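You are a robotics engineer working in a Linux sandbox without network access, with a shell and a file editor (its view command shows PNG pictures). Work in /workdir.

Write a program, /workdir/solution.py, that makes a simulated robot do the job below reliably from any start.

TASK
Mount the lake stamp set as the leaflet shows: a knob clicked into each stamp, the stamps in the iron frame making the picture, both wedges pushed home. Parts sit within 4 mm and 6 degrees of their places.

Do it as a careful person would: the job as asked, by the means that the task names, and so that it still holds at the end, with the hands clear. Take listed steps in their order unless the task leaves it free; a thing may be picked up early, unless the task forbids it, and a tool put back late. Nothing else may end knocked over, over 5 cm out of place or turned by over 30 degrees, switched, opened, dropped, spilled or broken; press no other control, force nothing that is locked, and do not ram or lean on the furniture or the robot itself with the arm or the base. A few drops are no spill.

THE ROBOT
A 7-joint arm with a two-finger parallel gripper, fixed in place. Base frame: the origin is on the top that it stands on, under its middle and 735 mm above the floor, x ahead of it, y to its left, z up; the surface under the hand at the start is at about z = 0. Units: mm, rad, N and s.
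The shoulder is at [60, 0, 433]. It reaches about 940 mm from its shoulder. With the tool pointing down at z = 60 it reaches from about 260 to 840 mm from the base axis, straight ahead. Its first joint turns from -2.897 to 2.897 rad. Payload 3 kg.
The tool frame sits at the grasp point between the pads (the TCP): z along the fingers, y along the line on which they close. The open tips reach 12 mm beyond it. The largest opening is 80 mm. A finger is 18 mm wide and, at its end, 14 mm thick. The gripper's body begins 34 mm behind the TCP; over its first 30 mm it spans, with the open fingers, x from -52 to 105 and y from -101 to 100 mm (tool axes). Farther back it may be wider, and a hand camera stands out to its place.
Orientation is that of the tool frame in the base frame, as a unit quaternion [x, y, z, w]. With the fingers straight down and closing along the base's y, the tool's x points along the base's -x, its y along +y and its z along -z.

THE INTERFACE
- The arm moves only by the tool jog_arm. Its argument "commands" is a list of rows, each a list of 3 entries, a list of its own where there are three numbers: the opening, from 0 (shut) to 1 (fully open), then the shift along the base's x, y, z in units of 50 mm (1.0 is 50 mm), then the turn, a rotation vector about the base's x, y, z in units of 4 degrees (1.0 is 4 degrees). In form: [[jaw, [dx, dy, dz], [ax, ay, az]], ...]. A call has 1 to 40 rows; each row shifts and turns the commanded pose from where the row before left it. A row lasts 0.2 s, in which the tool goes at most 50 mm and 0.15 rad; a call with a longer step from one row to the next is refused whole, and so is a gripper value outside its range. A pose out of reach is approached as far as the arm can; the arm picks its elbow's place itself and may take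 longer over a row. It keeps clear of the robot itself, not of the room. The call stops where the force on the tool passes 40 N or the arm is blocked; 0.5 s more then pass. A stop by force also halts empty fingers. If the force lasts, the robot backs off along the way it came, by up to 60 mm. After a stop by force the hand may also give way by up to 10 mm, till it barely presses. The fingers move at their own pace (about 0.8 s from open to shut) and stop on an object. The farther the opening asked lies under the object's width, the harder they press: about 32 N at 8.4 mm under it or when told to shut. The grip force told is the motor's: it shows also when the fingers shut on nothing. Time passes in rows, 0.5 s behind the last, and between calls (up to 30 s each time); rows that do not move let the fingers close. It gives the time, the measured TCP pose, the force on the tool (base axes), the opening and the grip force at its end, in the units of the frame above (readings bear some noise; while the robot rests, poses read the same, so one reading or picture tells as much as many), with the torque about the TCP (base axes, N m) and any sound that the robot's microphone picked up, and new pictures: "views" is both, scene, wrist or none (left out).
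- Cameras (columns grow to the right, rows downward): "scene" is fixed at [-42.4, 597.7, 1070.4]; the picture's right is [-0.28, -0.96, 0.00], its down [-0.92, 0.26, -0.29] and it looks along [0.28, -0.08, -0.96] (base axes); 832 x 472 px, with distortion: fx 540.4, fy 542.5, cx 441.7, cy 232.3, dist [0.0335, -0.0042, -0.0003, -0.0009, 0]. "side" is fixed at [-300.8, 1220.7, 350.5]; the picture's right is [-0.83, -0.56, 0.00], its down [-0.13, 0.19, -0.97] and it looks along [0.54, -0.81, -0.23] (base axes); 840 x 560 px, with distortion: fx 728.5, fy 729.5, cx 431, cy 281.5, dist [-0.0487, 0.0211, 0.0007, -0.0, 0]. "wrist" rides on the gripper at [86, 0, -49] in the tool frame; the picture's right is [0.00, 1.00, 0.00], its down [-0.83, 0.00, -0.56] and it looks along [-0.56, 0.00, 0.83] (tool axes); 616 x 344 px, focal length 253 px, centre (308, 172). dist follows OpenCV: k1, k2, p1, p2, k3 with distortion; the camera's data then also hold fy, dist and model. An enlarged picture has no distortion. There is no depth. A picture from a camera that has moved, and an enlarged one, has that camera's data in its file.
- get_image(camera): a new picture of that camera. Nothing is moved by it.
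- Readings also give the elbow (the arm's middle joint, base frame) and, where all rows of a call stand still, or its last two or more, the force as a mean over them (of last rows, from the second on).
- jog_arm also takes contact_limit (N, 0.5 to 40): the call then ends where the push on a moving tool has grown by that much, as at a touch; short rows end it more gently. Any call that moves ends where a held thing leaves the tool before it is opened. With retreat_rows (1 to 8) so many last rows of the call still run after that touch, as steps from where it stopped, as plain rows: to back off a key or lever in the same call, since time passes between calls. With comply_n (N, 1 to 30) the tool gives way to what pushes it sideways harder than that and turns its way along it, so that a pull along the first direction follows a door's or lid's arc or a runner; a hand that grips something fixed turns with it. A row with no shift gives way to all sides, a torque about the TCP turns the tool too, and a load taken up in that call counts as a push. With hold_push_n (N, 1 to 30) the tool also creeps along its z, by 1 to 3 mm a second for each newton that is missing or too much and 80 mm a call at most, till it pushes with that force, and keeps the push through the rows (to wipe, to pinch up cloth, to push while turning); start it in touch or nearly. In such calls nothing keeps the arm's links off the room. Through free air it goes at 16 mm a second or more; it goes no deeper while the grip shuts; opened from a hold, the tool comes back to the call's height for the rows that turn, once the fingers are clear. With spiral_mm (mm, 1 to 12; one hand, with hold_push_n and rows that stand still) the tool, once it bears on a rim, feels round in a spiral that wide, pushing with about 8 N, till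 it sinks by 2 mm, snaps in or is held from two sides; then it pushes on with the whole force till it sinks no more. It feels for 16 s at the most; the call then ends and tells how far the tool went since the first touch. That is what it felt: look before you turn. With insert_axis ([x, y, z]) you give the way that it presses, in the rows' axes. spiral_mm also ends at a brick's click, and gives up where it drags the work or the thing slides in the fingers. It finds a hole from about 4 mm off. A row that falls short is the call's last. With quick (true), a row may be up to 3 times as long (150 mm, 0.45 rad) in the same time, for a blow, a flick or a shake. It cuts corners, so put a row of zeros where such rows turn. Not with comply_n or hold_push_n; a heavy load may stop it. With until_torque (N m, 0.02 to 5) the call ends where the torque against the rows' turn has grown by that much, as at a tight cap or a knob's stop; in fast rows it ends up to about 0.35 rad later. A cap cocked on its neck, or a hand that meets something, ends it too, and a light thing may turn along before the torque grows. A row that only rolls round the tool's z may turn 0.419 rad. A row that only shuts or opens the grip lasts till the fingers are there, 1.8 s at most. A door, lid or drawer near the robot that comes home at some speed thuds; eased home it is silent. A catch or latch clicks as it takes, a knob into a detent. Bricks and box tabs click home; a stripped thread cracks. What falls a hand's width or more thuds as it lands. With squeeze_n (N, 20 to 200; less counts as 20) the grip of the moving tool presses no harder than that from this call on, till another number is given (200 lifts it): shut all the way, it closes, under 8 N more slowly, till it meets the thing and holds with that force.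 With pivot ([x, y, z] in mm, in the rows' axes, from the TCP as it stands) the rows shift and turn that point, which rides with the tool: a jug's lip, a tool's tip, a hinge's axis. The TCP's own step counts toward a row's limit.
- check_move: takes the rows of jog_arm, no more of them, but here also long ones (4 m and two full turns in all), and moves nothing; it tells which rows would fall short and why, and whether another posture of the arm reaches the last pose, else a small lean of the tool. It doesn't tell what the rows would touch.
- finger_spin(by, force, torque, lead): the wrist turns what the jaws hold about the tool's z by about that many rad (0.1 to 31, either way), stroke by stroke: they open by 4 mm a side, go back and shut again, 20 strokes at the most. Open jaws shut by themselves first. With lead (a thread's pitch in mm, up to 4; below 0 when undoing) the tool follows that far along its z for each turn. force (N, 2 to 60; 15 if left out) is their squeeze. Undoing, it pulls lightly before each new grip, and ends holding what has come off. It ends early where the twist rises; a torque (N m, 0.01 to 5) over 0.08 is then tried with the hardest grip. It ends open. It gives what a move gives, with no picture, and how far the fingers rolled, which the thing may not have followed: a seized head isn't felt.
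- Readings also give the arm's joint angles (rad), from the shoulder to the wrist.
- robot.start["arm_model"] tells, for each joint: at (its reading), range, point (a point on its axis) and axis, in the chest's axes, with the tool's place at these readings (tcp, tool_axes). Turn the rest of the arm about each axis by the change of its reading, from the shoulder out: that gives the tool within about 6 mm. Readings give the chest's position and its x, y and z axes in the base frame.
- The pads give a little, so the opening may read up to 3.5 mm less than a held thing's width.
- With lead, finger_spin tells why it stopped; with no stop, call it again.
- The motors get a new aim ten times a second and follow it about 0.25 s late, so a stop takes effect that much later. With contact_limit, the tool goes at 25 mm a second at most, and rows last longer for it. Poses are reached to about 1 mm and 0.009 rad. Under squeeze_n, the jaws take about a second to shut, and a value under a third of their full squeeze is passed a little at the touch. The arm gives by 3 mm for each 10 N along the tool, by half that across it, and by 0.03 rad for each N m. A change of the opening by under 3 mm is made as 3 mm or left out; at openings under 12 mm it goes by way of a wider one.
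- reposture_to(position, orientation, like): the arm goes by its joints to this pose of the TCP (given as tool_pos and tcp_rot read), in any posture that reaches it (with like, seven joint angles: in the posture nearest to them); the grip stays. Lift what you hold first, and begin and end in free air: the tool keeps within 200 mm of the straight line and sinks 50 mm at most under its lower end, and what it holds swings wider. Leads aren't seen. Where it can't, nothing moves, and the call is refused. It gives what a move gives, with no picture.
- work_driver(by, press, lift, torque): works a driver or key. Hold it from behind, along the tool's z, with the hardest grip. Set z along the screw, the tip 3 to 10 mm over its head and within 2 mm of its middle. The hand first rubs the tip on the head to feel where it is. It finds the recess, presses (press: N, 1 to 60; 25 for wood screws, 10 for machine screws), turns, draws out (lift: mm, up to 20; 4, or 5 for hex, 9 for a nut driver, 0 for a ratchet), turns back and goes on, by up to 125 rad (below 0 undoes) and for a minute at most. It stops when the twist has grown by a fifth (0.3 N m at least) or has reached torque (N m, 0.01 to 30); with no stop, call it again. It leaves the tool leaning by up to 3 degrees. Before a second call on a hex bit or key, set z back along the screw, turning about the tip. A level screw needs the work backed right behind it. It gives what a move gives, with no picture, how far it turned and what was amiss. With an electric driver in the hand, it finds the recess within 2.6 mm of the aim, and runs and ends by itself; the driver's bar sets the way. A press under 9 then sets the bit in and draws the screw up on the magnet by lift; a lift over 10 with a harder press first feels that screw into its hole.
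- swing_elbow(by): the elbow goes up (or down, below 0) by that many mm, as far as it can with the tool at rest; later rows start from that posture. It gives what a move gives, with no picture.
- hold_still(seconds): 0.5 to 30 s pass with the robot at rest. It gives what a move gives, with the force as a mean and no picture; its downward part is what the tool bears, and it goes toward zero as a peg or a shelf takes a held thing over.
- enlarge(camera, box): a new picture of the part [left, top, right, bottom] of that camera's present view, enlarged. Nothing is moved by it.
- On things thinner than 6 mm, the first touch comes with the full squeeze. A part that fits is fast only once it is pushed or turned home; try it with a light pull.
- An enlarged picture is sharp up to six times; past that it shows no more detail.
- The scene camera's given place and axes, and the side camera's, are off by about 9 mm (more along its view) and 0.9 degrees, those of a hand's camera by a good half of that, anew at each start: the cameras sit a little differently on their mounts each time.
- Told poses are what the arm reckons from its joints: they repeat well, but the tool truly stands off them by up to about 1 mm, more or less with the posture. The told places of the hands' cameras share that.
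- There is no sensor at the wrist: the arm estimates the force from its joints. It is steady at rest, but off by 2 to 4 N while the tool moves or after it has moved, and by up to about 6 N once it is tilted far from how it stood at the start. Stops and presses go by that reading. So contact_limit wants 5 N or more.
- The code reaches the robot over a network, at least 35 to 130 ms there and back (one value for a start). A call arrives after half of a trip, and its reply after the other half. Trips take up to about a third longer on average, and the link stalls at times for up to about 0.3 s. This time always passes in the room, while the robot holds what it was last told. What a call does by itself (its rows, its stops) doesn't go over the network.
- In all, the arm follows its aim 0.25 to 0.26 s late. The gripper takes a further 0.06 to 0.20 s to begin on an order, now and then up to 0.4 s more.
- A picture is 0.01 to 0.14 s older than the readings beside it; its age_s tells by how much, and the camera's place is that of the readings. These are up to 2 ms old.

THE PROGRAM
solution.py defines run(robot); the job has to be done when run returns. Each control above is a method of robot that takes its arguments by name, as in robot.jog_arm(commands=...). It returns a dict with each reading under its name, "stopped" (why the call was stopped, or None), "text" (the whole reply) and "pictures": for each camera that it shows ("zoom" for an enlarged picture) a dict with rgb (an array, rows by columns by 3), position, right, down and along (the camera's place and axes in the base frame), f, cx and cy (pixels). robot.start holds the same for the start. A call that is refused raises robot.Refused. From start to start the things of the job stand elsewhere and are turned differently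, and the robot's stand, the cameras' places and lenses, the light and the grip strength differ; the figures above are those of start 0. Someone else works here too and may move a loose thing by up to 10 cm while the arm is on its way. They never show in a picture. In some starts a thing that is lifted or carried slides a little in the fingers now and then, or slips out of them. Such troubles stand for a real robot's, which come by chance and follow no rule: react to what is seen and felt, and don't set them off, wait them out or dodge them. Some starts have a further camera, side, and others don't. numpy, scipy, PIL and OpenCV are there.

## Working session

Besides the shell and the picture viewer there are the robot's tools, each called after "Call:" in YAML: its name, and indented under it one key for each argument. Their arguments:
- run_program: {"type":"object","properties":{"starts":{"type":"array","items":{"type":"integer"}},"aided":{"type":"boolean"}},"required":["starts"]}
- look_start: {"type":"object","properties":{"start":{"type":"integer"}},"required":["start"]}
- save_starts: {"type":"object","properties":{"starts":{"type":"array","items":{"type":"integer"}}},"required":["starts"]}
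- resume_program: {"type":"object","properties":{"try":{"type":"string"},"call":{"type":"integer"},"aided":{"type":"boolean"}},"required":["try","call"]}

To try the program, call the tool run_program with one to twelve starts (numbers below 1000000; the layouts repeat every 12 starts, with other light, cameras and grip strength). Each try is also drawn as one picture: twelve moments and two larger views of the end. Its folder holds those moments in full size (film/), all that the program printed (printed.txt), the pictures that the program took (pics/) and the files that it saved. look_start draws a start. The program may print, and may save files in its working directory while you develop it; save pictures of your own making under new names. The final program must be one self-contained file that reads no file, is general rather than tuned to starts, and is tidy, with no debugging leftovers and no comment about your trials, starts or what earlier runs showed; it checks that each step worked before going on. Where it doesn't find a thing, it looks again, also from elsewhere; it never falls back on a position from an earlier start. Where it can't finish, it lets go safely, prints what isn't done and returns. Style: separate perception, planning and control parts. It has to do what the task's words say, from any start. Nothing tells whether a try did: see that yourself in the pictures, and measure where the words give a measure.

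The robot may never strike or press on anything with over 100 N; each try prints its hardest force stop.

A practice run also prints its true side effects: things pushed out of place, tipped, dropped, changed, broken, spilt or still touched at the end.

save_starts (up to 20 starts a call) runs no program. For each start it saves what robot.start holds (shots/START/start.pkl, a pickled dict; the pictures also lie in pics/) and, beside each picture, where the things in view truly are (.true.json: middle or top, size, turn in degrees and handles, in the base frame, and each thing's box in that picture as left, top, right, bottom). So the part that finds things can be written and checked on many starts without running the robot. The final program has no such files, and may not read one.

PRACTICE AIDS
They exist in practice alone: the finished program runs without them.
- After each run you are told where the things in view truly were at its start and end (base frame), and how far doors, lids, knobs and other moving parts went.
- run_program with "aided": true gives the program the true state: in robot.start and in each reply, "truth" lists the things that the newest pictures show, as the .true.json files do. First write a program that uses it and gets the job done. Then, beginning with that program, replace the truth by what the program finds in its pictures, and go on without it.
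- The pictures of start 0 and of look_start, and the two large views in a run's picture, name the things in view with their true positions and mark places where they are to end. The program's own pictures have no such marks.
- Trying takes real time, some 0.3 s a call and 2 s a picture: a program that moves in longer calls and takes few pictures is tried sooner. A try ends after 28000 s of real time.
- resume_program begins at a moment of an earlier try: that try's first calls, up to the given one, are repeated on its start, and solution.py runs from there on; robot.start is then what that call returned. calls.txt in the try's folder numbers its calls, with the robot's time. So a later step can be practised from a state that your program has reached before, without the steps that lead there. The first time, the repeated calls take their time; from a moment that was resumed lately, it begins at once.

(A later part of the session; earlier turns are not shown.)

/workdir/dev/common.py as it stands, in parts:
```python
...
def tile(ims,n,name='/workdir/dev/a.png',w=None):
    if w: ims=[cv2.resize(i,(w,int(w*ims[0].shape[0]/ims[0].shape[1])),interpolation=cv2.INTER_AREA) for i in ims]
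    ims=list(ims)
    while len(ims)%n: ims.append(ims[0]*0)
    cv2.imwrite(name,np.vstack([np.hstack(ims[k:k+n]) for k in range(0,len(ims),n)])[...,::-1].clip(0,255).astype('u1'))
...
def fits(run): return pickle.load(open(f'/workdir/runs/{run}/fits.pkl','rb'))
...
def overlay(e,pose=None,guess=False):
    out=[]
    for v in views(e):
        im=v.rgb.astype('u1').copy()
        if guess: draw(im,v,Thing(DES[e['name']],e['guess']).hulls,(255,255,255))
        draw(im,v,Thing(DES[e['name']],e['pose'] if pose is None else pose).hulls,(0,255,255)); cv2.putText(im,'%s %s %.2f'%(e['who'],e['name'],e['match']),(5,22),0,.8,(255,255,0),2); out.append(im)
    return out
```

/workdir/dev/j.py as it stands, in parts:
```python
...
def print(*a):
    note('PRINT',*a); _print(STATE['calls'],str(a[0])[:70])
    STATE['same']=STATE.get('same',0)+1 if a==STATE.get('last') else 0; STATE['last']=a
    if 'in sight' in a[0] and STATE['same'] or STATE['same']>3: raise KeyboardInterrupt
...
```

```bash
cd /workdir; grep -v "   fit " runs/034_start73/notes.txt | awk '$1>=894 && $1<=1200' | grep -v -e overview -e "feel  " -e scene -e follow | cut -c1-150 | head -90; sed -n 578,586p runs/034_start73/calls.txt; cat dev/j.py | head -80
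```

```text
 894 1674.6   accept False knob m0.00 at [-202.3  -86.4   13.4] tilt 81
 894 1674.6 search
 904 1693.2   accept False knob m0.57 at [-56.8   3.7  61.3] tilt 162
 914 1710.1   accept False knob m0.60 at [-59.1   0.8  55.9] tilt 175
 924 1729.3   accept False knob m0.58 at [-57.3   2.6  67.1] tilt 172
1021 1902.6   accept False knob m0.54 at [-60.5   0.3  52. ] tilt 170 err [-1.6  2.2 11.1] tt 0
1029 1914.3 review_frame
1036 1925.5 relay knob
1036 1925.5 grip knob cost 4.3 open 19.0 tilt 0
1042 1943.1    feel -> 0.9 f [-0.3  0.7  0.3] w 18.9
1043 1944.5   hold w 10.8 of 12.0
1044 1946.0 lay_down
1048 1956.2    feel -> 0.2 f [-1.7  0.4  0.3] w 10.8
1056 1967.1   accept True knob m0.88 at [-174.5  -72.    11.6] tilt 82 err [-1.5  0.5 -0.3] tt 81
1056 1967.1 ===== trunk knob
1056 1967.1 grip knob cost 2.4 open 31.0 tilt 50
1062 1982.6    feel -> 0.7 f [0.3 1.  0.4] w 30.6
1063 1983.8   hold w 15.6 of 17.0
1064 1985.4 stand
1068 1996.8    feel -> 0.6 f [-1.2 -0.5  0.1] w 15.6
1070 1999.6 grip knob cost 0.8 open 31.0 tilt 0
1076 2009.5    feel -> 0.9 f [-1.1  0.8  1.9] w 30.6
1077 2010.8   hold w 16.1 of 17.0
1078 2012.5 click_knob trunk
1082 2017.3   ! jog_arm stopped in row 6: the force on the tool changed by heard None f [-0.6, 1.6, -0.2] w 16.1 at [-59.5  -0.1  97.7]
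1082 2017.3    feel -> 40.5 f [-0.6  1.6 -0.2] w 16.1
1084 2019.7   ! jog_arm stopped in row 4: the force on the tool changed by heard None f [-0.4, 0.0, 1.5] w 16.1 at [-61.    0.6  97.1]
1084 2019.7    feel -> 39.9 f [-0.4  0.   1.5] w 16.1
1086 2022.0   ! jog_arm stopped in row 4: the force on the tool changed by heard None f [-1.0, 0.2, 0.4] w 16.1 at [-58.9   0.   96.8]
1086 2022.0    feel -> 39.7 f [-1.   0.2  0.4] w 16.1
1088 2024.5   ! jog_arm stopped in row 5: the force on the tool changed by heard None f [-0.3, 1.5, -0.1] w 15.9 at [-63.1   0.8  94.7]
1088 2024.5    feel -> 37.5 f [-0.3  1.5 -0.1] w 15.9
1090 2027.1   ! jog_arm stopped in row 5: the force on the tool changed by heard None f [-0.8, 1.5, 1.5] w 15.9 at [-60.9   0.5  92.1]
1090 2027.1    feel -> 35.5 f [-0.8  1.5  1.5] w 15.9
1092 2029.5   ! jog_arm stopped in row 4: the force on the tool changed by heard None f [-0.6, 0.8, 0.5] w 15.9 at [-60.1   0.6  90.5]
1092 2029.5    feel -> 33.3 f [-0.6  0.8  0.5] w 15.9
1094 2032.2   ! jog_arm stopped in row 6: the force on the tool changed by heard None f [-0.6, 1.5, 0.9] w 15.9 at [-59.3  -0.1  82.7]
1094 2032.2    feel -> 25.6 f [-0.6  1.5  0.9] w 15.9
1094 2032.2 press 
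1102 2040.1    press -> False z 80.9 f [0.  1.  2.4]
1107 2049.4    feel -> 0.8 f [-0.9  1.1  0.8] w 0.0
1107 2049.4 press 
1115 2057.4    press -> False z 72.9 f [-1.4 -0.1  1.7]
1116 2058.8   SETBACK in click_knob the knob has not clicked into the trunk stamp
1116 2058.8 PRINT trunk knob: the knob has not clicked into the trunk stamp
1116 2058.8 ===== trunk knob
1122 2066.9   accept True knob m0.76 at [-56.2   0.5  39.1] tilt 4 err [-2.4 -0.1 -1.8] tt 0
1122 2066.9 review_frame
1135 2087.7   accept True hillside m0.91 at [ 5.2  2.3 21. ] tilt 0 err [-0.8  0.5  1.1] tt 0
1141 2098.0   accept True trunk m0.91 at [-56.8   1.7  21. ] tilt 0 err [-1.2  0.5  1.1] tt 0
1141 2098.0 nudge? knob
1141 2098.0 relay knob
1141 2098.0 grip knob cost 0.8 open 31.0 tilt 4
1148 2117.2    feel -> 0.4 f [-0.5  0.7  1.1] w 31.3
1149 2118.6   hold w 15.6 of 17.0
1150 2120.1 lay_down
1154 2129.1   ! jog_arm stopped in row 6: the force on the tool changed by heard None f [-0.5, 0.6, 1.0] w 15.9 at [-181.   -82.5   52.8]
1154 2129.1    feel -> 23.4 f [-0.5  0.6  1. ] w 15.9
1162 2142.6   accept False knob m0.61 at [-174.   -49.9   34.9] tilt 4 err [-1.5  0.8 -1. ] tt 0
1162 2142.6 ===== trunk knob
1162 2142.6 relay knob
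1162 2142.6 grip knob cost 5.2 open 32.7 tilt 30
1168 2159.0    feel -> 0.8 f [0.  0.2 2.3] w 32.9
1169 2160.4   hold w 15.9 of 18.7
1170 2162.0 lay_down
1175 2179.7   ! jog_arm stopped in row 6: the force on the tool changed by heard None f [0.5, -0.1, 2.4] w 15.9 at [-178.5  -77.5   41.6]
1175 2179.7    feel -> 20.0 f [ 0.5 -0.1  2.4] w 15.9
1183 2194.3   accept False knob m0.55 at [-175.6  -71.9   13.4] tilt 81 err [  4.5   1.5 -11.5] tt 145
1183 2194.3 ===== trunk knob
1183 2194.3 relay knob
1183 2194.3 grip knob cost 4.7 open 29.9 tilt 0
1189 2210.5    feel -> 0.5 f [-1.2 -0.2  1.6] w 29.9
1190 2211.9   hold w 15.6 of 19.9
1191 2213.5 lay_down
1194 2220.7   ! jog_arm stopped in row 4: the force on the tool changed by heard None f [-0.6, 1.0, 0.5] w 15.6 at [-180.1  -77.8   65.8]
1194 2220.7    feel -> 45.9 f [-0.6  1.   0.5] w 15.6
1195 2221.7   SETBACK in lay_down something lies where the knob was to go
1195 2221.7   SETBACK in relay something lies where the knob was to go
1195 2221.7 PRINT trunk knob: something lies where the knob was to go
1195 2221.7 ===== trunk knob
1197 2223.7 ===== putting down
1197 2223.7 lay_down
578 1046.6 s jog_arm
579 1049.8 s jog_arm
580 1050.8 s jog_arm
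581 1051.7 s jog_arm
582 1052.8 s jog_arm
583 1054.8 s jog_arm
584 1056.4 s jog_arm
585 1056.7 s check_move
586 1059.0 s jog_arm
for _c,_n in ((Hand,'grip'),(Eyes,'search'),(Eyes,'review_frame'),(Hand,'shove'),(Hand,'lay_down'),(Hand,'stand'),(Hand,'set_stamp'),(Hand,'click_knob'),(Hand,'set_wedge'),(Job,'relay'),(Eyes,'overview'),(Pilot,'change_posture'),(Pilot,'draw_out'),(Arm,'raise_elbow')): spy_call(_c,_n)
spy_call(Arm,'feel',lambda s,r:'%.1f f %s w %.1f'%(r,s.force,s.width))
spy_call(Arm,'press',lambda s,r:'%s z %.1f f %s'%(r,s.pose[2,3]-SC[0].kit[2,3],s.force))
spy_call(Arm,'set_fingers',lambda s,r:'%.1f'%s.width) if 0 else 0
_a=Eyes.accept
def _accept(s,t,f):
    r=_a(s,t,f); tr=[x for x in STATE['truth'] if f.design.name in x['name']]; x=min(tr,key=lambda x:length(x['centre']-f.middle)) if tr else None
    note('  accept',r,f.design.name,'m%.2f'%f.match,'at',place(inverse(SC[0].kit),f.middle),'tilt %.0f'%tilt_of(f.pose),*(['err',f.middle-x['centre'],'tt',x.get('tilt')] if x and (f.design is not KNOB or length(f.middle-x['centre'])<15) else [])); return r
Eyes.accept=_accept
_h=Hand.hold
def _hold(s,t=None,tool=None):
    if t is not None and s.held is None: note('  hold w %.1f of %.1f'%(s.arm.width,s.planned.width))
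    _h(s,t,tool)
Hand.hold=_hold
_f=follow_frame
def follow_frame(v,k):
    r=_f(v,k); note('  follow',None if r is None else (origin(inverse(k)@r),turn_between(k,r)[2].round(2))); return r
_n=Job.nudge
def _nudge(s,t):
    note('nudge?',t.design.name,*(s.scene.offset(t) if t.design is not KNOB else ())); return _n(s,t)
Job.nudge=_nudge
_p=Job.attempt
def _attempt(s,name,step):
    note('=====',name); r=_p(s,name,step)
    return r
Job.attempt=_attempt
_u=Eyes.update
def _update(s):
    _u(s); STATE['u']=STATE.get('u',0)+1; dump_scene('scene%d.pkl'%STATE['u']); note('scene',STATE['u'])
Eyes.update=_update
_print=print
def print(*a):
    note('PRINT',*a); _print(STATE['calls'],str(a[0])[:70])
    STATE['same']=STATE.get('same',0)+1 if a==STATE.get('last') else 0; STATE['last']=a
    if 'in sight' in a[0] and STATE['same'] or STATE['same']>3: raise KeyboardInterrupt
make=Job
def run(robot):
    try: make(Spy(robot)).run()
    except KeyboardInterrupt: pass
    finally:
        s=SC[0]
        for t in s.things:
            if s.is_mounted(t): note('final',t.design.name,*s.offset(t))
        finish()
_p2=Job.attempt
def _attempt2(s,name,step):
    def wrapped_step():
        try: step()
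        except (Setback,s.arm.robot.Refused): raise
        except Exception:
            import traceback; note('TRACE',traceback.format_exc()); _print('TRACE'); raise
    return _p2(s,name,wrapped_step)
Job.attempt=_attempt2
```

```bash
cd /workdir; cat runs/034_start80/notes.txt | awk '$1>=775 && $1<=900' | grep -v -e overview -e "feel  " -e follow -e review_frame | cut -c1-170 | head -90
```

```text
 779 1486.5   fit inspect ripple m0.95 at [-62.2 -36.6  20.5] tilt 0.5 moved [ 0.7 -0.7 -0.5] 0.6 err [0.2 0.1 0.3] tt 0 #150
 779 1486.5   fit settled ripple m0.94 at [-62.  -36.5  21. ] tilt 0.0 moved [-0.  -0.2 -0. ] 0.2 err [ 0.2 -0.1  0.8] tt 0 #151
 779 1486.5   accept True ripple m0.94 at [-62.  -36.5  21. ] tilt 0 err [ 0.2 -0.1  0.8] tt 0
 779 1486.5 ===== shore stamp
 779 1486.5 scene 29
 779 1486.5 grip shore cost 1.5 open 80.0 tilt 0
 783 1496.6   fit check shore m0.98 at [ 149.  -112.4   15. ] tilt 0.1 moved [ 0.4 -0.1  0. ] 0.1 err [ 0.1 -0.3 -0.2] tt 0 #152
 785 1502.0    feel -> 0.8 f [1.  0.3 1.5] w 79.8
 786 1503.7   hold w 66.8 of 67.0
 787 1505.3 set_stamp 
 789 1507.9   ! jog_arm stopped in row 9: the held thing left the tool; th heard None f [0.6, -0.3, 1.4] w 4.1 at [ 39.6 -75.1 123.9]
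 789 1507.9   SETBACK in set_stamp the part has slipped out of the fingers
 789 1507.9 PRINT shore stamp: the part has slipped out of the fingers
 789 1507.9 ===== shore stamp
 790 1508.9 search
 800 1523.8   fit inspect knob m0.44 at [ 60.1 -80.4  29.7] tilt 95.8 moved [ 3.3  2.6 16.3] 16.1 #153
 800 1523.8   fit settled shore m0.76 at [ 54.7 -92.   21.5] tilt 90.0 moved [-1.   0.5  0. ] 2.0 err [ 0.3 -0.1  0.3] tt 90 #154
 800 1523.8   accept True shore m0.76 at [ 54.7 -92.   21.5] tilt 90 err [ 0.3 -0.1  0.3] tt 90
 806 1537.8   fit inspect knob m0.44 at [ 36.3 -79.9  22.2] tilt 63.2 moved [-10.4   1.7   8.8] 26.2 #155
 806 1537.8   fit settled knob m0.65 at [ 48.2 -85.6  13.4] tilt 81.0 moved [-0.9  0.4  0. ] 2.9 #156
 806 1537.8   fit settled knob m0.64 at [ 48.3 -85.5  14.5] tilt 90.0 moved [-0.9  0.2  0. ] 2.0 #157
 806 1537.8   accept True knob m0.65 at [ 48.2 -85.6  13.4] tilt 81
 806 1537.8 scene 30
 813 1546.9 scene 31
 813 1546.9 relay shore
 813 1546.9 grip shore cost 5.4 open 72.0 tilt 0
 817 1556.5   fit check shore m0.42 at [ 53.8 -93.4  21.5] tilt 90.0 moved [-0.3  1.6 -0. ] 1.5 err [-0.   1.4  0.3] tt 90 #165
 817 1556.5   SETBACK in grip the shore stamp is not where it was
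 817 1556.5   SETBACK in relay the shore stamp is not where it was
 817 1556.5 PRINT shore stamp: the shore stamp is not where it was
 817 1556.5 ===== shore stamp
 823 1561.8   fit inspect shore m0.36 at [ 49.2 -92.5  20.8] tilt 89.6 moved [ 3.5  4.2 -0.7] 1.6 err [ 3.8  4.1 -0.4] tt 90 #166
 823 1561.8   fit settled shore m0.36 at [ 49.1 -93.2  21.5] tilt 90.0 moved [-0.4  0.5  0. ] 0.9 err [3.4 4.6 0.3] tt 90 #167
 823 1561.8   accept False shore m0.36 at [ 49.1 -93.2  21.5] tilt 90 err [3.4 4.6 0.3] tt 90
 823 1561.8 search
 834 1584.8   fit inspect knob m0.00 at [ 53.9 -66.3  17.6] tilt 107.6 moved [ 6.7 -0.6  4.2] 30.4 #168
 834 1584.8   fit settled shore m0.69 at [ 54.3 -91.6  21.5] tilt 90.0 moved [1.3 1.  0. ] 0.8 err [ 0.8 -0.2  0.3] tt 90 #169
 834 1584.8   accept True shore m0.77 at [ 56.  -91.8  22.3] tilt 94 err [-0.5 -1.2  1.1] tt 90
 834 1584.8 scene 32
 841 1594.2 scene 33
 841 1594.2 relay shore
 841 1594.2 grip shore cost 6.9 open 77.0 tilt 12
 845 1603.3   fit check shore m0.40 at [ 54.4 -94.2  22.3] tilt 93.7 moved [-0.6  2.8  0. ] 1.2 err [-1.   1.6  1.1] tt 90 #177
 845 1603.3   SETBACK in grip the shore stamp is not where it was
 845 1603.3   SETBACK in relay the shore stamp is not where it was
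 845 1603.3 PRINT shore stamp: the shore stamp is not where it was
 845 1603.3 ===== shore stamp
 851 1613.8   fit inspect shore m0.88 at [ 55.3 -92.4  20.4] tilt 93.7 moved [ 0.1  0.9 -2. ] 2.5 err [-0.4 -0.3 -0.8] tt 90 #178
 851 1613.8   fit settled shore m0.87 at [ 55.3 -92.5  21.5] tilt 90.0 moved [-0.1  0.1 -0. ] 0.4 err [-0.5 -0.2  0.3] tt 90 #179
 851 1613.8   accept True shore m0.87 at [ 55.3 -92.5  21.5] tilt 90 err [-0.5 -0.2  0.3] tt 90
 851 1613.8 scene 34
 858 1625.2 scene 35
 858 1625.2 relay shore
 858 1625.2 grip shore cost 5.7 open 72.0 tilt 0
 862 1634.7   fit check shore m0.40 at [ 53.7 -93.3  21.5] tilt 90.0 moved [0.6 1.7 0. ] 0.4 err [0.1 1.5 0.3] tt 90 #187
 862 1634.7   SETBACK in grip the shore stamp is not where it was
 862 1634.7   SETBACK in relay the shore stamp is not where it was
 862 1634.7 PRINT shore stamp: the shore stamp is not where it was
 862 1634.7 ===== shore stamp
 868 1640.0   fit inspect shore m0.36 at [ 49.7 -92.8  20.9] tilt 91.0 moved [ 3.8  4.1 -0.6] 2.8 err [ 3.3  3.9 -0.3] tt 90 #188
 868 1640.0   fit settled shore m0.36 at [ 49.3 -93.5  21.5] tilt 90.0 moved [-0.2  0.8  0. ] 1.2 err [3.1 4.6 0.3] tt 90 #189
 868 1640.0   accept False shore m0.36 at [ 49.3 -93.5  21.5] tilt 90 err [3.1 4.6 0.3] tt 90
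 868 1640.0 search
 878 1664.2   fit inspect shore m0.32 at [ 56.6 -79.6  11.3] tilt 142.6 moved [  1.8   0.5 -14.7] 39.4 err [  7.7 -10.3  -9.9] tt 90 #190
 878 1664.2   fit settled shore m0.15 at [ 54.7 -79.3  16. ] tilt 180.0 moved [ 1.6  1.1 -0. ] 11.9 err [ 9.3 -9.2 -5.2] tt 90 #191
 878 1664.2   accept False shore m0.32 at [ 56.6 -79.6  11.3] tilt 143 err [  7.7 -10.3  -9.9] tt 90
 888 1681.0   fit inspect knob m0.47 at [ 70.7 -87.7  22.3] tilt 99.3 moved [8.3 3.1 8.9] 21.8 #192
 888 1681.0   fit settled knob m0.46 at [ 64.  -88.4  13.4] tilt 81.0 moved [-2.1  0.7  0. ] 9.9 #193
 888 1681.0   fit settled knob m0.41 at [ 63.5 -88.2  14.5] tilt 90.0 moved [-1.6  0.8  0. ] 12.5 #194
 888 1681.0   accept False knob m0.53 at [ 62.9 -86.4  23.7] tilt 92
 898 1705.7   fit inspect knob m0.32 at [ 50.3 -65.9  14.6] tilt 89.6 moved [3.8 0.4 1.2] 12.0 #195
 898 1705.7   fit settled knob m0.30 at [ 49.2 -65.8  13.4] tilt 81.0 moved [0.9 0.7 0. ] 0.4 #196
 898 1705.7   fit settled knob m0.32 at [ 49.7 -65.9  14.5] tilt 90.0 moved [0.5 0.4 0. ] 0.6 #197
 898 1705.7   accept False knob m0.32 at [ 49.7 -65.9  14.5] tilt 90
```

```bash
cd /workdir/dev; cat > _t.py <<'E'
from common import *
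F=fits('034_start80'); ims=[]
for i in (154,165,166,177,178,187,188):
    e=F[i] if True else None
    ims+=overlay(e,guess=True)
tile(ims,4,w=400)
E
python3 _t.py; cat /workdir/src/22_stamps.py
```

```text
# ======================================================================================
# Perception: stamps
# ======================================================================================

PLAN_STEP = 2.0  # mm to the pixel
FACE_YAWS = range(0, 360, 5)
TONE_WEIGHTS = np.array([1.0, 2.0, 1.5], np.float32)
LEANS = [turn(z=yaw) @ turn(y=tilt) for tilt, step in ((0, 360), (28, 60), (58, 36), (88, 30))
         for yaw in range(0, 360, step)]


def plan_grid(reach):
    """Points round the origin, so many pixels of a plan to each side."""
    ticks = np.arange(-reach, reach + 1) * PLAN_STEP
    return np.array([(x, y, 0) for y in ticks for x in ticks])


PATCH = plan_grid(21)


@functools.cache
def face(design):
    """A stamp's part of the picture, less its rim, and the points on the stamp that it covers."""
    picture = cv2.imdecode(np.frombuffer(base64.b64decode(PICTURE), np.uint8), cv2.IMREAD_COLOR)
    top = 0
    for depth, row in STAMP_ROWS:
        if design.name in row:
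            width = row[design.name]
            left = sum(list(row.values())[:list(row).index(design.name)])
            x, y = np.meshgrid(np.arange(width) - (width - 1) / 2, (depth - 1) / 2 - np.arange(depth))
            rgb = picture[top:top + depth, left:left + width, ::-1].astype(np.float32)
            return rgb[1:-1, 1:-1], np.stack([x, y, 0 * x], -1)[1:-1, 1:-1]
        top += depth


@functools.cache
def turned_faces(design):
    """A face as a patch at each yaw: the masks, the mean tones, and the tones less these."""
    rgb, points = face(design)
    local = np.array([PATCH[:, :2] @ turn(z=yaw)[:2, :2] for yaw in FACE_YAWS])
    masks = (np.abs(local) <= points[0, -1, :2] - 0.5).all(-1).astype(np.float32)
    masks /= masks.sum(1, keepdims=True)
    patches = tones(sample(blurred(rgb, 1.4), (local - points[0, 0, :2]) * (1, -1))) * TONE_WEIGHTS
    means = np.einsum("fp,fpc->fc", masks, patches)
    return masks, means, patches - means[:, None]


def face_scores(patches, design):
    """How much each patch of tones looks like a stamp's face at each yaw."""
    masks, face_means, faces = turned_faces(design)
    means = np.einsum("fp,npc->nfc", masks, patches, optimize=True)
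    spreads = (patches ** 2).sum(-1) @ masks.T - (means ** 2).sum(-1)
    overlap = patches.reshape(len(patches), -1) @ (masks[..., None] * faces).reshape(len(faces), -1).T
    likeness = overlap / np.sqrt((spreads + 0.003) * np.einsum("fp,fpc->f", masks, faces ** 2))
    return likeness - 0.4 * length((means - face_means)[..., 1:])


def dark_spots(view, middle, half):
    """What may be the holes of stamps, round a point at their height."""
    rgb, seen, points = view.plan(middle, half, PLAN_STEP)
    light = tones(blurred(rgb, 0.5))[..., 0]
    return points[peaks((blurred(light, 3.0) - blurred(light, 1.2) - 0.02) * seen, 7, int(8 + half / 7))]


def guess_stamps(view, holes, designs, leans):
    """Likely stamps with their holes near these points, the best first."""
    if not len(holes):
        return []
    tone = tones(blurred(view.rgb, 1.3 * view.scale(holes.mean(0)))) * TONE_WEIGHTS
    guesses = []
    for lean in leans:
        spots = (holes[:, None] + place(lean, plan_grid(1))).reshape(-1, 3)
        spots = spots[unit(origin(view.pose) - spots) @ lean[:3, 2] > 0.35]
        if len(spots):
            patches = sample(tone, view.project(spots[:, None] + place(lean, PATCH)))
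            for design in designs:
                scores = face_scores(patches, design)
                spot, yaw = np.unravel_index(scores.argmax(), scores.shape)
                guesses.append(Thing(design, shift(*spots[spot]) @ lean @ turn(z=FACE_YAWS[yaw]), scores.max()))
    return sorted([guess for guess in guesses if guess.match > 0.3], key=lambda guess: -guess.match)


def line_art(rgb, weight, blur):
    """The drawing on a face, with shade and glare taken out."""
    def mean(values, sigma):
        return blurred(values * weight, sigma) / (blurred(weight, sigma) + 1e-6)

    light = np.log(rgb.mean(-1) + 6)
    disc = cv2.getStructuringElement(cv2.MORPH_ELLIPSE, (13, 13))
    ink = cv2.morphologyEx(light, cv2.MORPH_BLACKHAT, disc, borderType=cv2.BORDER_REPLICATE)
    detail = mean(ink, blur) - mean(ink, 2 + 2 * blur)
    return weight * detail / np.sqrt(mean(detail ** 2, 6) + 0.002)


def fit_stamp(views, guess, spread, axes=None, others=(), slack=0):
    """The stamp laid on its picture in these views; the spread counts in the axes given. Stripes
    match at many places, so a poor fit starts anew from the best shift within the slack."""
    rgb, points = face(guess.design)
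    axes = guess.pose if axes is None else axes
    screens = np.concatenate([guess.boxes[1:]] + [other.boxes for other in others if other.design.kind != "stamp"])
    sharp = [blurred(view.rgb, 0.35 * view.scale(origin(guess.pose))) for view in views]
    masks = [view.sees(place(guess.pose, points), screens).astype(np.float32) for view in views]
    solid = [mask * (length(points) > 5.5) for mask in masks]
    drawing = np.ravel([line_art(rgb, mask, 0.9) for mask in solid])

    def arts(step, masks, blur):
        spots = place(nudged(guess.pose, axes, step), points)
        return np.ravel([line_art(sample(image, view.project(spots)), mask, blur)
                         for view, image, mask in zip(views, sharp, masks)])

    def match(step):
        return float(unit(arts(step, solid, 0.9)) @ unit(drawing) * min(1, 2 * np.mean(solid)))

    def refined(step, blurs):
        for blur in blurs:
            wanted = np.ravel([line_art(rgb, mask, blur) for mask in masks])
            step = best_step(lambda x: 0.15 * (arts(x, masks, blur) - wanted), spread, step)
        return step

    step = refined(np.zeros(6), (3.0, 1.5, 0.7))
    if slack and match(step) < 0.88:
        ticks = np.arange(-slack, slack + 1, 1.5)
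        start = max((np.array([x, y, 0, 0, 0, 0]) for x in ticks for y in ticks), key=match)
        step = max(step, refined(start, (1.0, 0.7)), key=match)
    return replace(guess, pose=nudged(guess.pose, axes, step), match=match(step))


def find_stamps(view, middle, half, designs, toppled=False):
    """Those of these stamps whose faces a view shows round a point at their usual height. Toppled
    ones may lean any way, or lie on something."""
    guesses = guess_stamps(view, dark_spots(view, middle, half), designs, LEANS if toppled else LEANS[:1])
    if toppled:
        higher = view.on_plane(view.project(middle), middle + (0, 0, 24))
        guesses = guesses[:3] + guess_stamps(view, dark_spots(view, higher, half), designs, LEANS)[:3]
    spread = (10, 10, 15, 20, 20, 15) if toppled else (10, 10, 3, 8, 8, 15)
    found = [fit_stamp([view], guess, spread) for guess in guesses]
    return sorted([stamp for stamp in found if stamp.match > 0.58], key=lambda stamp: -stamp.match)
```

View /workdir/dev/a.png

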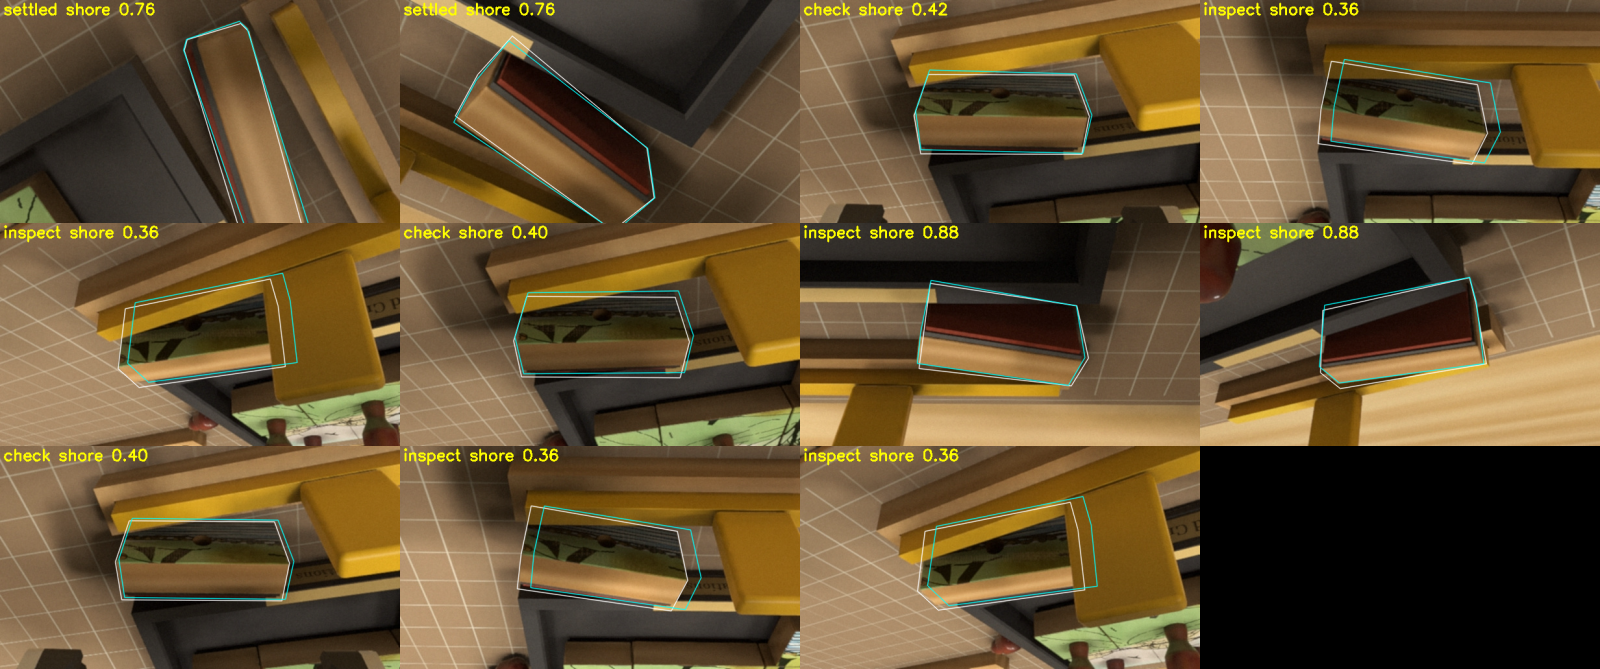

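```bash
cd /workdir; cat src/24_outlines.py; cat src/20_view.py
```

```text
# ======================================================================================
# Perception: knobs, wedges and the rubber of stamps, by the outline of their colour
# ======================================================================================

COLOURS = {"knob": redness, "wedge": yellowness, "stamp": redness}


def outline_distance(view, hulls, pixels):
    """How far each pixel lies outside the outline of these convex parts, in pixels."""
    nearest = np.inf
    for hull in hulls:
        ring = view.project(hull)
        ring = ring[cv2.convexHull(ring.astype(np.float32), returnPoints=False)[:, 0]]
        normals = unit((np.roll(ring, -1, 0) - ring)[:, ::-1] * (1, -1))
        nearest = np.minimum(nearest, (pixels @ normals.T - (ring * normals).sum(1)).max(1))
    return nearest


def is_alike(other, design):
    """Whether a thing shows the colour that a design is found by."""
    return other.design.kind != "stamp" and COLOURS[other.design.kind] is COLOURS[design.kind]


class Outline:
    """The pixels of a view round a thing, and how far each has the thing's colour."""

    def __init__(self, view, thing, others, reach):
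        self.view, self.design, kind = view, thing.design, thing.design.kind
        self.scale = view.scale(thing.middle)
        ring = view.project(np.concatenate(thing.painted))
        spacing = max(1.0, 0.2 * reach * self.scale)
        ticks = [np.arange(low - reach * self.scale, high + reach * self.scale, spacing)
                 for low, high in zip(ring.min(0), ring.max(0))]
        pixels = np.stack(np.meshgrid(*ticks), -1)
        colour = COLOURS[kind](sample(blurred(view.rgb, 0.4 * spacing), pixels)).ravel()
        pixels = pixels.reshape(-1, 2)
        distance = outline_distance(view, thing.painted, pixels)
        near = np.abs(distance) < reach * self.scale
        _, across, axis = thing.pose[:3, :3].T
        flank = np.cross(axis, np.cross(axis, origin(view.pose) - thing.middle))
        normal = {"knob": flank, "wedge": across, "stamp": axis}[kind]
        spots = view.on_plane(pixels, np.concatenate(thing.painted).mean(0), normal)
        unlike = [other.pose @ other.design.boxes for other in others if not is_alike(other, self.design)]
        keep = near & (view.sees(spots, np.concatenate([NO_BOXES, *unlike])) | view.shows(pixels) & (colour > 0.8))
        for other in others:
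            if is_alike(other, self.design) and length(other.middle - thing.middle) < 130:
                keep &= outline_distance(view, other.hulls, pixels) > np.minimum(distance, self.scale)
        self.pixels, self.colour, self.share = pixels[keep], colour[keep], keep.sum() / max(1, near.sum())

    def cover(self, pose, softness=0.4):
        """How far each pixel would have the colour with the thing in this pose."""
        hulls = [place(pose, hull) for hull in self.design.painted]
        distance = outline_distance(self.view, hulls, self.pixels) / self.scale
        return 0.5 - 0.5 * np.tanh(distance / (softness + 0.6 / self.scale))


def fit_outline(views, guess, spread, axes=None, others=()):
    """The thing laid on its outline in these views; the spread counts in the axes given."""
    axes = shift(*guess.middle) if axes is None else axes
    step, thing = np.zeros(6), guess
    for reach in (7.0, 3.0):
        outlines = [Outline(view, thing, others, reach) for view in views]

        def misses(x):
            pose = nudged(guess.pose, axes, x)
            return np.concatenate([outline.cover(pose, reach / 7) - outline.colour for outline in outlines])

        step = best_step(misses, spread, step)
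        thing = Thing(guess.design, nudged(guess.pose, axes, step))
    cover = np.concatenate([outline.cover(thing.pose) for outline in outlines])
    colour = np.concatenate([outline.colour for outline in outlines])
    overlap = np.minimum(cover, colour).sum() / max(1, np.maximum(cover, colour).sum())
    thing.match = float(overlap * min(1, 2 * np.mean([outline.share for outline in outlines])))
    return thing


@functools.cache
def knob_shapes():
    """A lying knob's outline in a plan of 1.5 mm to the pixel, and its rim, for each yaw."""
    ticks = np.arange(-19, 20) * 1.5
    grid = np.stack(np.meshgrid(ticks, ticks), -1)
    shapes = {}
    for yaw in range(0, 360, 10):
        along, across = np.moveaxis(grid @ turn(z=yaw)[:2, :2], -1, 0)
        radius = np.interp(along + KNOB_LENGTH / 2, *np.transpose(KNOB_PROFILE), left=-1, right=-1)
        body = ramp(radius - np.abs(across), -0.5, 1.0)
        rim = cv2.dilate(body, np.ones((5, 5))) - body
        shapes[yaw] = body, (body - 0.5 * rim) / body.sum()
    return shapes


def guess_knobs(view, kit, middle, half, known):
    """Likely lying knobs round a point at their height, but for those known: red of their shape."""
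    rgb, seen, points = view.plan(middle, half, 1.5)
    red = redness(rgb) * seen
    for knob in known:
        red[outline_distance(view, knob.hulls, view.project(points).reshape(-1, 2)).reshape(red.shape) < 1] = 0
    guesses = []
    while len(guesses) < 12:
        scores = {yaw: cv2.filter2D(red, -1, kernel) for yaw, (_, kernel) in knob_shapes().items()}
        yaw = max(scores, key=lambda yaw: scores[yaw].max())
        if scores[yaw].max() < 0.28:
            break
        peak = np.unravel_index(scores[yaw].argmax(), red.shape)
        spot = np.zeros_like(red)
        spot[peak] = 1
        red *= np.clip(1 - 1.5 * cv2.filter2D(spot, -1, knob_shapes()[yaw][0][::-1, ::-1].copy()), 0, 1)
        ground = ground_height(kit, points[peak])
        x, y, _ = view.on_plane(view.project(points[peak]), (0, 0, ground + KNOB_LYING_HEIGHT))
        guesses.append(Thing(KNOB, lying_knob(x, y, ground, yaw), float(scores[yaw].max())))
    return guesses


def find_knobs(view, kit, middle, half, known):
    """What may be knobs round a point at their height, but for those known."""
    knobs = guess_knobs(view, kit, middle, half, known)
    for index, guess in enumerate(knobs):
        others = [*known, *knobs[:index], *knobs[index + 1:]]
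        knobs[index] = fit_outline([view], guess, (6, 6, 0.3, 2, 2, 20), others=others)
    return [knob for knob in knobs if knob.match > 0.4]


class Patches:
    """The patches of a design's colour in a view, but for those of known things, largest first."""

    def __init__(self, view, design, point, known):
        self.view, self.step = view, max(1, int(0.7 * view.scale(point)))
        pixels = np.stack(np.meshgrid(*[np.arange(0, edge, self.step) for edge in view.size]), -1)
        self.free = np.ones(pixels.shape[:2], bool)
        for other in known:
            if is_alike(other, design) and view.shows(view.project(other.middle), -50):
                distance = outline_distance(view, other.hulls, pixels.reshape(-1, 2))
                self.free &= distance.reshape(self.free.shape) > 1 + view.scale(other.middle)
        colour = COLOURS[design.kind](sample(blurred(view.rgb, 0.7 * self.step), pixels))
        _, self.labels, stats, middles = cv2.connectedComponentsWithStats(np.uint8((colour > 0.5) & self.free))
        self.middles = middles[1:] * self.step
        self.points = view.on_plane(self.middles, point)
        self.areas = stats[1:, cv2.CC_STAT_AREA] * (self.step / view.scale(self.points)) ** 2

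    def nearest(self, point):
        """Which patch is the most likely one to belong to a thing at this point."""
        return (np.minimum(self.areas, 1500) / (length(self.points - point) + 20)).argmax()

    def overlaps(self, index, design, poses):
        """How well the design's outline in each pose covers a patch."""
        patch, scores = self.labels == index + 1, []
        rings = [np.int32(8 * self.view.project(place(poses, hull)) / self.step) for hull in design.painted]
        for parts in zip(*rings):
            drawn = np.zeros(patch.shape, np.uint8)
            for ring in parts:
                cv2.fillConvexPoly(drawn, cv2.convexHull(ring), 1, shift=3)
            cover = drawn.view(bool) & self.free
            scores.append(np.count_nonzero(cover & patch) / np.count_nonzero(cover | patch))
        return np.array(scores)


def fit_patch(views, design, point, others):
    """A part in any attitude and at any height, laid on the patch of its colour nearest to a point."""
    patches = [Patches(view, design, point, others) for view in views]
    if not all(len(each.areas) for each in patches):
        return Thing(design, shift(*point))
    chosen = [(each, each.nearest(point)) for each in patches]
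    rays = [unit(each.view.rays(each.middles[index])) for each, index in chosen]
    across = np.array([np.eye(3) - np.outer(ray, ray) for ray in rays])
    eyes = np.array([origin(view.pose) for view in views])
    heart = np.linalg.solve(across.sum(0) + 1e-4 * np.eye(3), np.einsum("vij,vj->i", across, eyes) + 1e-4 * point)
    centre = shift(*-np.average(origin(design.boxes), 0, np.linalg.det(design.boxes)))
    if design.kind == "stamp":
        centre = shift(z=STAMP_HEIGHT)
    chance, best = np.random.default_rng(0), np.array([shift(*heart)])
    for count, spread in ((1200, (0, 360)), (60, (3, 8)), (50, (1.5, 4))):
        moves = np.tile(np.eye(4), (count, 1, 1))
        moves[1:, :3, 3] = chance.normal(0, spread[0], (count - 1, 3))
        moves[1:, :3, :3] = Rotation.from_rotvec(chance.normal(0, spread[1], (count - 1, 3)), True).as_matrix()
        tries = (best[:, None] @ moves).reshape(-1, 4, 4)
        scores = sum(each.overlaps(index, design, tries @ centre) for each, index in chosen) / len(views)
        if design.kind == "stamp":
            scores *= ((eyes[0] - origin(tries)) * tries[:, :3, 2]).sum(1) < 0
        best = tries[np.argsort(-scores)[:8]]
    found = fit_outline(views, Thing(design, best[0] @ centre), (6, 6, 6, 15, 15, 15), others=others)
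    found.match = min(found.match, scores.max() + 0.1)
    return found


GOOD_MATCH, SURE_MATCH = {"stamp": 0.55, "knob": 0.62, "wedge": 0.55}, 0.8
LEVEL = (3, 3, 0.03, 0.03, 0.03, 6)  # the spread of a fit that keeps the height and the tilt


def fit_part(views, guess, spread, axes=None, others=()):
    """A part laid on what these views show of it: a stamp's face, or else the part's colour."""
    if guess.design.kind == "stamp" and views[0].facing(guess.pose) > 0:
        return fit_stamp(views, guess, spread, axes, others, slack=7.5 if spread[0] > 1 else 0)
    return fit_outline(views, guess, spread, axes, others)


def resting_poses(thing, kit):
    """The poses near its own in which a part would rest level on the ground, or stand in a rack."""
    x, y, _ = thing.middle
    ground = ground_height(kit, thing.middle)
    if thing.design is not KNOB:
        axis = thing.pose[:3, np.abs(thing.pose[2, :3]).argmax()]
        twist = unit(np.cross(axis * np.sign(axis[2]), (0, 0, 1))) * np.degrees(np.arccos(min(1, abs(axis[2]))))
        level = replace(thing, pose=shift(x, y) @ turn(*twist) @ shift(*-thing.middle) @ thing.pose)
        return [moved(level.pose, (0, 0, ground - np.concatenate(level.hulls)[:, 2].min()))]
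    if length(place(kit, RACK_HOLES) - origin(thing.pose)).min() < 15 and tilt_of(thing.pose) < 20:
        return [shift(x, y, kit[2, 3] + RACK_TOP) @ SEATED]
    return [lying_knob(x, y, ground, heading(thing.pose[:3, 2]), slope) for slope in (KNOB_SLOPE, 0)]


def settled(views, thing, kit, others):
    """The part as it would rest, if that fits the views about as well. A wedge's outline tells
    its height only to a few mm."""
    rests = [fit_part(views, replace(thing, pose=pose), LEVEL, shift(*thing.middle), others)
             for pose in resting_poses(thing, kit)]
    rest = max(rests, key=lambda rest: rest.match)
    alike = thing.design.kind == "wedge" and abs(rest.middle[2] - thing.middle[2]) < 4 and tilt_of(thing.pose) < 6
    return rest if alike or rest.match > thing.match - 0.05 else thing

# ======================================================================================
# Perception: pictures
# ======================================================================================

class View:
    """A picture with its camera's pose (x right, y down, z along), as told unless one is given.

    Its screens are boxes round the things that may hide what lies behind them.
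    """

    def __init__(self, picture, pose=None, screens=NO_BOXES):
        self.rgb, self.screens = np.asarray(picture["rgb"], np.float32), screens
        if pose is None:
            axes = np.column_stack([picture[name] for name in ("right", "down", "along")])
            pose = shift(*picture["position"])
            pose[:3, :3] = Rotation.from_matrix(axes).as_matrix()
        self.pose = pose
        self.focus = np.array([picture["f"], picture.get("fy", picture["f"])])
        self.centre = np.array([picture["cx"], picture["cy"]]) - 0.5
        self.radial = picture.get("dist", (0, 0))[:2]
        self.size = np.array(self.rgb.shape[1::-1])

    def project(self, points, pose=None):
        pose = self.pose if pose is None else pose
        local = (points - origin(pose)) @ pose[:3, :3]
        flat = local[..., :2] / np.maximum(local[..., 2:], 1.0)
        if any(self.radial):
            square = np.minimum((flat ** 2).sum(-1, keepdims=True), 2.0)
            flat = flat * (1 + square * (self.radial[0] + square * self.radial[1]))
        return self.centre + self.focus * flat

    def scale(self, points):
        """Pixels to the mm at these points."""
        return self.focus[0] / np.maximum((points - origin(self.pose)) @ self.pose[:3, 2], 1.0)

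    def shows(self, pixels, border=1):
        return ((pixels >= border) & (pixels <= self.size - 1 - border)).all(-1)

    def sees(self, points, screens=NO_BOXES):
        """Which points are in the picture, with no screen before them."""
        screens = np.concatenate([self.screens, screens])
        return self.shows(self.project(points)) & ~hidden(origin(self.pose), points, screens)

    def facing(self, pose):
        """The cosine of the angle between a pose's z axis and its way to the camera."""
        return unit(origin(self.pose) - origin(pose)) @ pose[:3, 2]

    def rays(self, pixels):
        return ((pixels - self.centre) / self.focus) @ self.pose[:3, :2].T + self.pose[:3, 2]

    def on_plane(self, pixels, point, normal=(0, 0, 1)):
        """Where the rays of these pixels meet a plane."""
        rays = self.rays(pixels)
        reach = (point - origin(self.pose)) @ normal / (rays @ normal + 1e-9)
        return origin(self.pose) + rays * np.clip(reach, 0, 3000)[..., None]

    def plan(self, middle, half, step):
        """The picture as from straight above, round a point and at its height.

        Gives the colours, which of them the picture holds, and the points that they belong to.
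        """
        ticks = np.arange(-half, half + step / 2, step)
        points = middle + np.stack([*np.meshgrid(ticks, ticks), np.zeros((len(ticks),) * 2)], -1)
        pixels = self.project(points)
        sharp = blurred(self.rgb, 0.4 * step * min(self.scale(middle), self.focus[0] / 150))
        return sample(sharp, pixels), self.sees(points), points


def hidden(eye, points, screens):
    """Which points have one of these boxes between them and the eye."""
    covered = np.zeros(points.shape[:-1], bool)
    for into in inverse(screens):
        start = place(into, eye)
        rays = place(into, points) - start + 1e-9
        first, second = (-1 - start) / rays, (1 - start) / rays
        enter, leave = np.minimum(first, second).max(-1), np.maximum(first, second).min(-1)
        covered |= (enter < leave) & (enter < 1) & (leave > 0)
    return covered


def blurred(image, sigma):
    return cv2.GaussianBlur(image, (0, 0), sigma) if sigma > 0.3 else image


def sample(image, pixels):
    """The image's values at a grid of pixel positions."""
    return cv2.remap(image, pixels.astype(np.float32), None, cv2.INTER_LINEAR,
                     borderMode=cv2.BORDER_REPLICATE)


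def tones(rgb):
    """Log brightness, log red to green and log green to blue; light shifts the first alone."""
    red, green, blue = np.moveaxis(np.log(rgb + 6), -1, 0)
    return np.stack([np.log(rgb.mean(-1) + 6), red - green, green - blue], -1)


def ramp(values, low, high):
    return np.clip((values - low) / (high - low), 0, 1).astype(np.float32)


def redness(rgb):
    tone = tones(rgb)
    return ramp(tone[..., 1] - 0.5 * np.abs(tone[..., 2]), 0.08, 0.24)


def yellowness(rgb):
    tone = tones(rgb)
    return ramp(tone[..., 2] - 1.3 * np.abs(tone[..., 1] - 0.1), 0.35, 0.75)


def greyness(rgb):
    tone = tones(rgb)
    return ramp(tone[..., 1] + tone[..., 2], 0.3, 0.12) * ramp(rgb.mean(-1), 190, 140)


def peaks(image, apart, count):
    """Rows and columns of the highest local maxima above zero."""
    rows, columns = np.nonzero((image >= cv2.dilate(image, np.ones((apart, apart)))) & (image > 0))
    best = np.argsort(-image[rows, columns])[:count]
    return rows[best], columns[best]


def best_step(misses, spread, start=np.zeros(6), loss="linear"):
    """The six numbers of a small move that makes the misses least; spread is its likely size."""
    def residuals(step):
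        return np.concatenate([misses(step), step / spread])

    def slopes(step):
        here = residuals(step)
        return np.column_stack([(residuals(step + 0.1 * axis) - here) / 0.1 for axis in np.eye(6)])

    return least_squares(residuals, start, slopes, loss=loss, max_nfev=10, xtol=1e-3).x


def nudged(pose, axes, step):
    """The pose after a small move that is given in these axes."""
    return axes @ nudge(step) @ inverse(axes) @ pose
```

```bash
cd /workdir; cat > dev/_t.py <<'E'
import glob,re,collections,numpy as np
first={'stand':[],'click_knob':[]}; second=[]; z1=[]
for f in sorted(glob.glob('/workdir/runs/03[134]_start*/notes.txt')):
    mode=None
    for l in open(f):
        w=l.split()
        if len(w)<3: continue
        if w[2] in first: mode=w[2]; n=0; p=0
        elif w[2] in('grip','lay_down','set_stamp','set_wedge','shove','====='): mode=None
        if mode and w[2]=='feel' and '->' in l:
            n+=1
            if n==1: first[mode].append(float(w[4]))
        if mode=='click_knob' and w[2]=='press' and '->' in l:
            p+=1
            (z1 if p==1 else second).append((f.split('/')[3],w[4],float(w[6]),' '.join(w[8:])))
for k,v in first.items(): print(k,len(v),np.histogram(v,[0,3,5,7,9,11,13,15,17,20,25,60])[0], sorted(v)[-6:])
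print(collections.Counter(x[1] for x in z1), np.percentile([x[2] for x in z1 if x[1]=='True'],[0,5,50,95,100]))
print([x for x in z1 if x[1]!='True']); print(second)
E
python3 dev/_t.py; cat dev/t7.py; cat dev/t6.py; cat dev/mk.py; cat dev/ed.py
```

```text
stand 316 [300   2   1   5   4   3   1   0   0   0   0] [9.8, 9.9, 11.5, 12.1, 12.9, 13.5]
click_knob 310 [292   5   0   1  10   0   0   0   0   0   2] [9.8, 10.1, 10.2, 10.3, 40.5, 40.6]
Counter({'True': 302, 'False': 7}) [53.3   56.105 57.7   58.9   60.8  ]
[('031_start48', 'False', 54.5, '[ 1.7 -1.8 6. ]'), ('031_start49', 'False', 54.7, '[ 3.2 -5.1 4.9]'), ('034_start72', 'False', 55.4, '[-0.8 -4.1 3.6]'), ('034_start72', 'False', 55.0, '[-0.1 -2.5 4.5]'), ('034_start73', 'False', 80.9, '[0. 1. 2.4]'), ('034_start73', 'False', 83.6, '[-0.9 -0.3 4.3]'), ('034_start82', 'False', 55.8, '[-1.4 1.2 6.4]')]
[('031_start48', 'True', 73.8, '[ 0.6 -0.3 3.8]'), ('031_start49', 'True', 73.9, '[ 1.4 -5. 3.7]'), ('034_start72', 'True', 73.7, '[-1.1 -1. 2.2]'), ('034_start72', 'True', 73.8, '[-0.4 0. 4. ]'), ('034_start73', 'False', 72.9, '[-1.4 -0.1 1.7]'), ('034_start73', 'False', 73.1, '[-1.7 -0.1 2.7]'), ('034_start82', 'True', 73.8, '[-0.3 0.8 5. ]')]
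class T(Job):
    def run(s):
        s.eyes.find_kit(); s.eyes.update()
        for i in range(3):
            def one():
                k=None
                while k is None: k=s.upright(KNOB); s.eyes.inspect_new()
                s.hand.take(k,s.planner.picks(k,FINE_GRASP)[0]); note('HELD')
                s.free_hand(); s.eyes.inspect_new(); note('KNOBS',len(s.scene.knobs()))
            s.attempt('knob test',one); s.free_hand(); s.eyes.update()
        for n,sag in (('short',5.5),('long',3)):
            def two():
                d=WEDGES[n]; w=s.part(d); goals=s.planner.wedge_goals(d); s.fetch(w,goals)
                s.hand.grasp=replace(s.hand.grasp,hold=shift(z=-sag)@s.hand.grasp.hold); s.hand.planned=s.hand.grasp
                if n=='long': s.free_hand(); s.eyes.inspect_new(); s.fetch(w,goals); s.hand.grasp=replace(s.hand.grasp,hold=shift(z=-sag)@s.hand.grasp.hold)
                s.hand.set_wedge(goals); s.eyes.inspect_new()
            s.attempt('wedge test',two); s.free_hand()
make=T
np.set_printoptions(precision=2,suppress=True,linewidth=200)
def run(robot):
    robot.start['pictures']['wrist']=robot.get_image(camera='wrist')['pictures']['wrist']; job=Job(robot); load(job); arm=job.arm
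    print('pose',arm.pose,'joints',arm.joints)
    cf=arm.can_follow
    def can(poses):
        t=robot.check_move(commands=arm.rows(poses,stride=1000,swing=90))['text']; print('check',len(poses),t[:400]); return "would fall short" not in t
    arm.can_follow=can
    tv=job.pilot.travel
    def travel(goal,*o):
        print('travel from',origin(arm.pose),arm.joints,'to',origin(goal),goal[:3,2],job.pilot.chain.solve(goal[None])); pickle.dump((arm.pose,arm.joints,goal),open('g%d.pkl'%len(N),'wb')); N.append(1)
        return tv(goal,*o)
    N=[]
    job.pilot.travel=travel
    k=Thing(KNOB,job.scene.kit@lying_knob(-238.9,167,0,-32+90))
    print(len(job.eyes.close_views(k)))
    print('pose',arm.pose,'joints',arm.joints)
    job.pilot.change_posture(shift(900,100,50)@DOWN); print('after change',arm.pose,arm.joints)
    job.pilot.draw_out(); print('after draw',origin(arm.pose))
    job.eyes.review_frame(); print('reviewed',origin(arm.pose))
import pickle,base64,sys
b=base64.b64encode(open(sys.argv[1],'rb').read()).decode()
open('/workdir/dev/embed.py','w').write('''import pickle
SAVED=pickle.loads(base64.b64decode("%s"))
def load(job):
    s=job.scene; s.kit,s.frame,s.leaflet=SAVED['kit'],SAVED['frame'],SAVED['leaflet']; job.eyes.camera=SAVED['camera']
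    D={**STAMPS,**WEDGES,'knob':KNOB}
    s.things=[Thing(D[n],p,1.0,i,k) for n,p,i,k in SAVED['things']]
''' % b)
import os; os.chdir('/workdir')
def sub(f,a,b,n=1):
    f=f if '/' in f else [os.path.join('src',x) for x in os.listdir('src') if x.startswith(f)][0]
    s=open(f).read(); assert a in s,(f,a); open(f,'w').write(s.replace(a,b,n))
def between(f,a,b,new):
    f=f if '/' in f else [os.path.join('src',x) for x in os.listdir('src') if x.startswith(f)][0]
    s=open(f).read(); i=s.index(a); j=s.index(b,i) if b else len(s); open(f,'w').write(s[:i]+new+s[j:])
```

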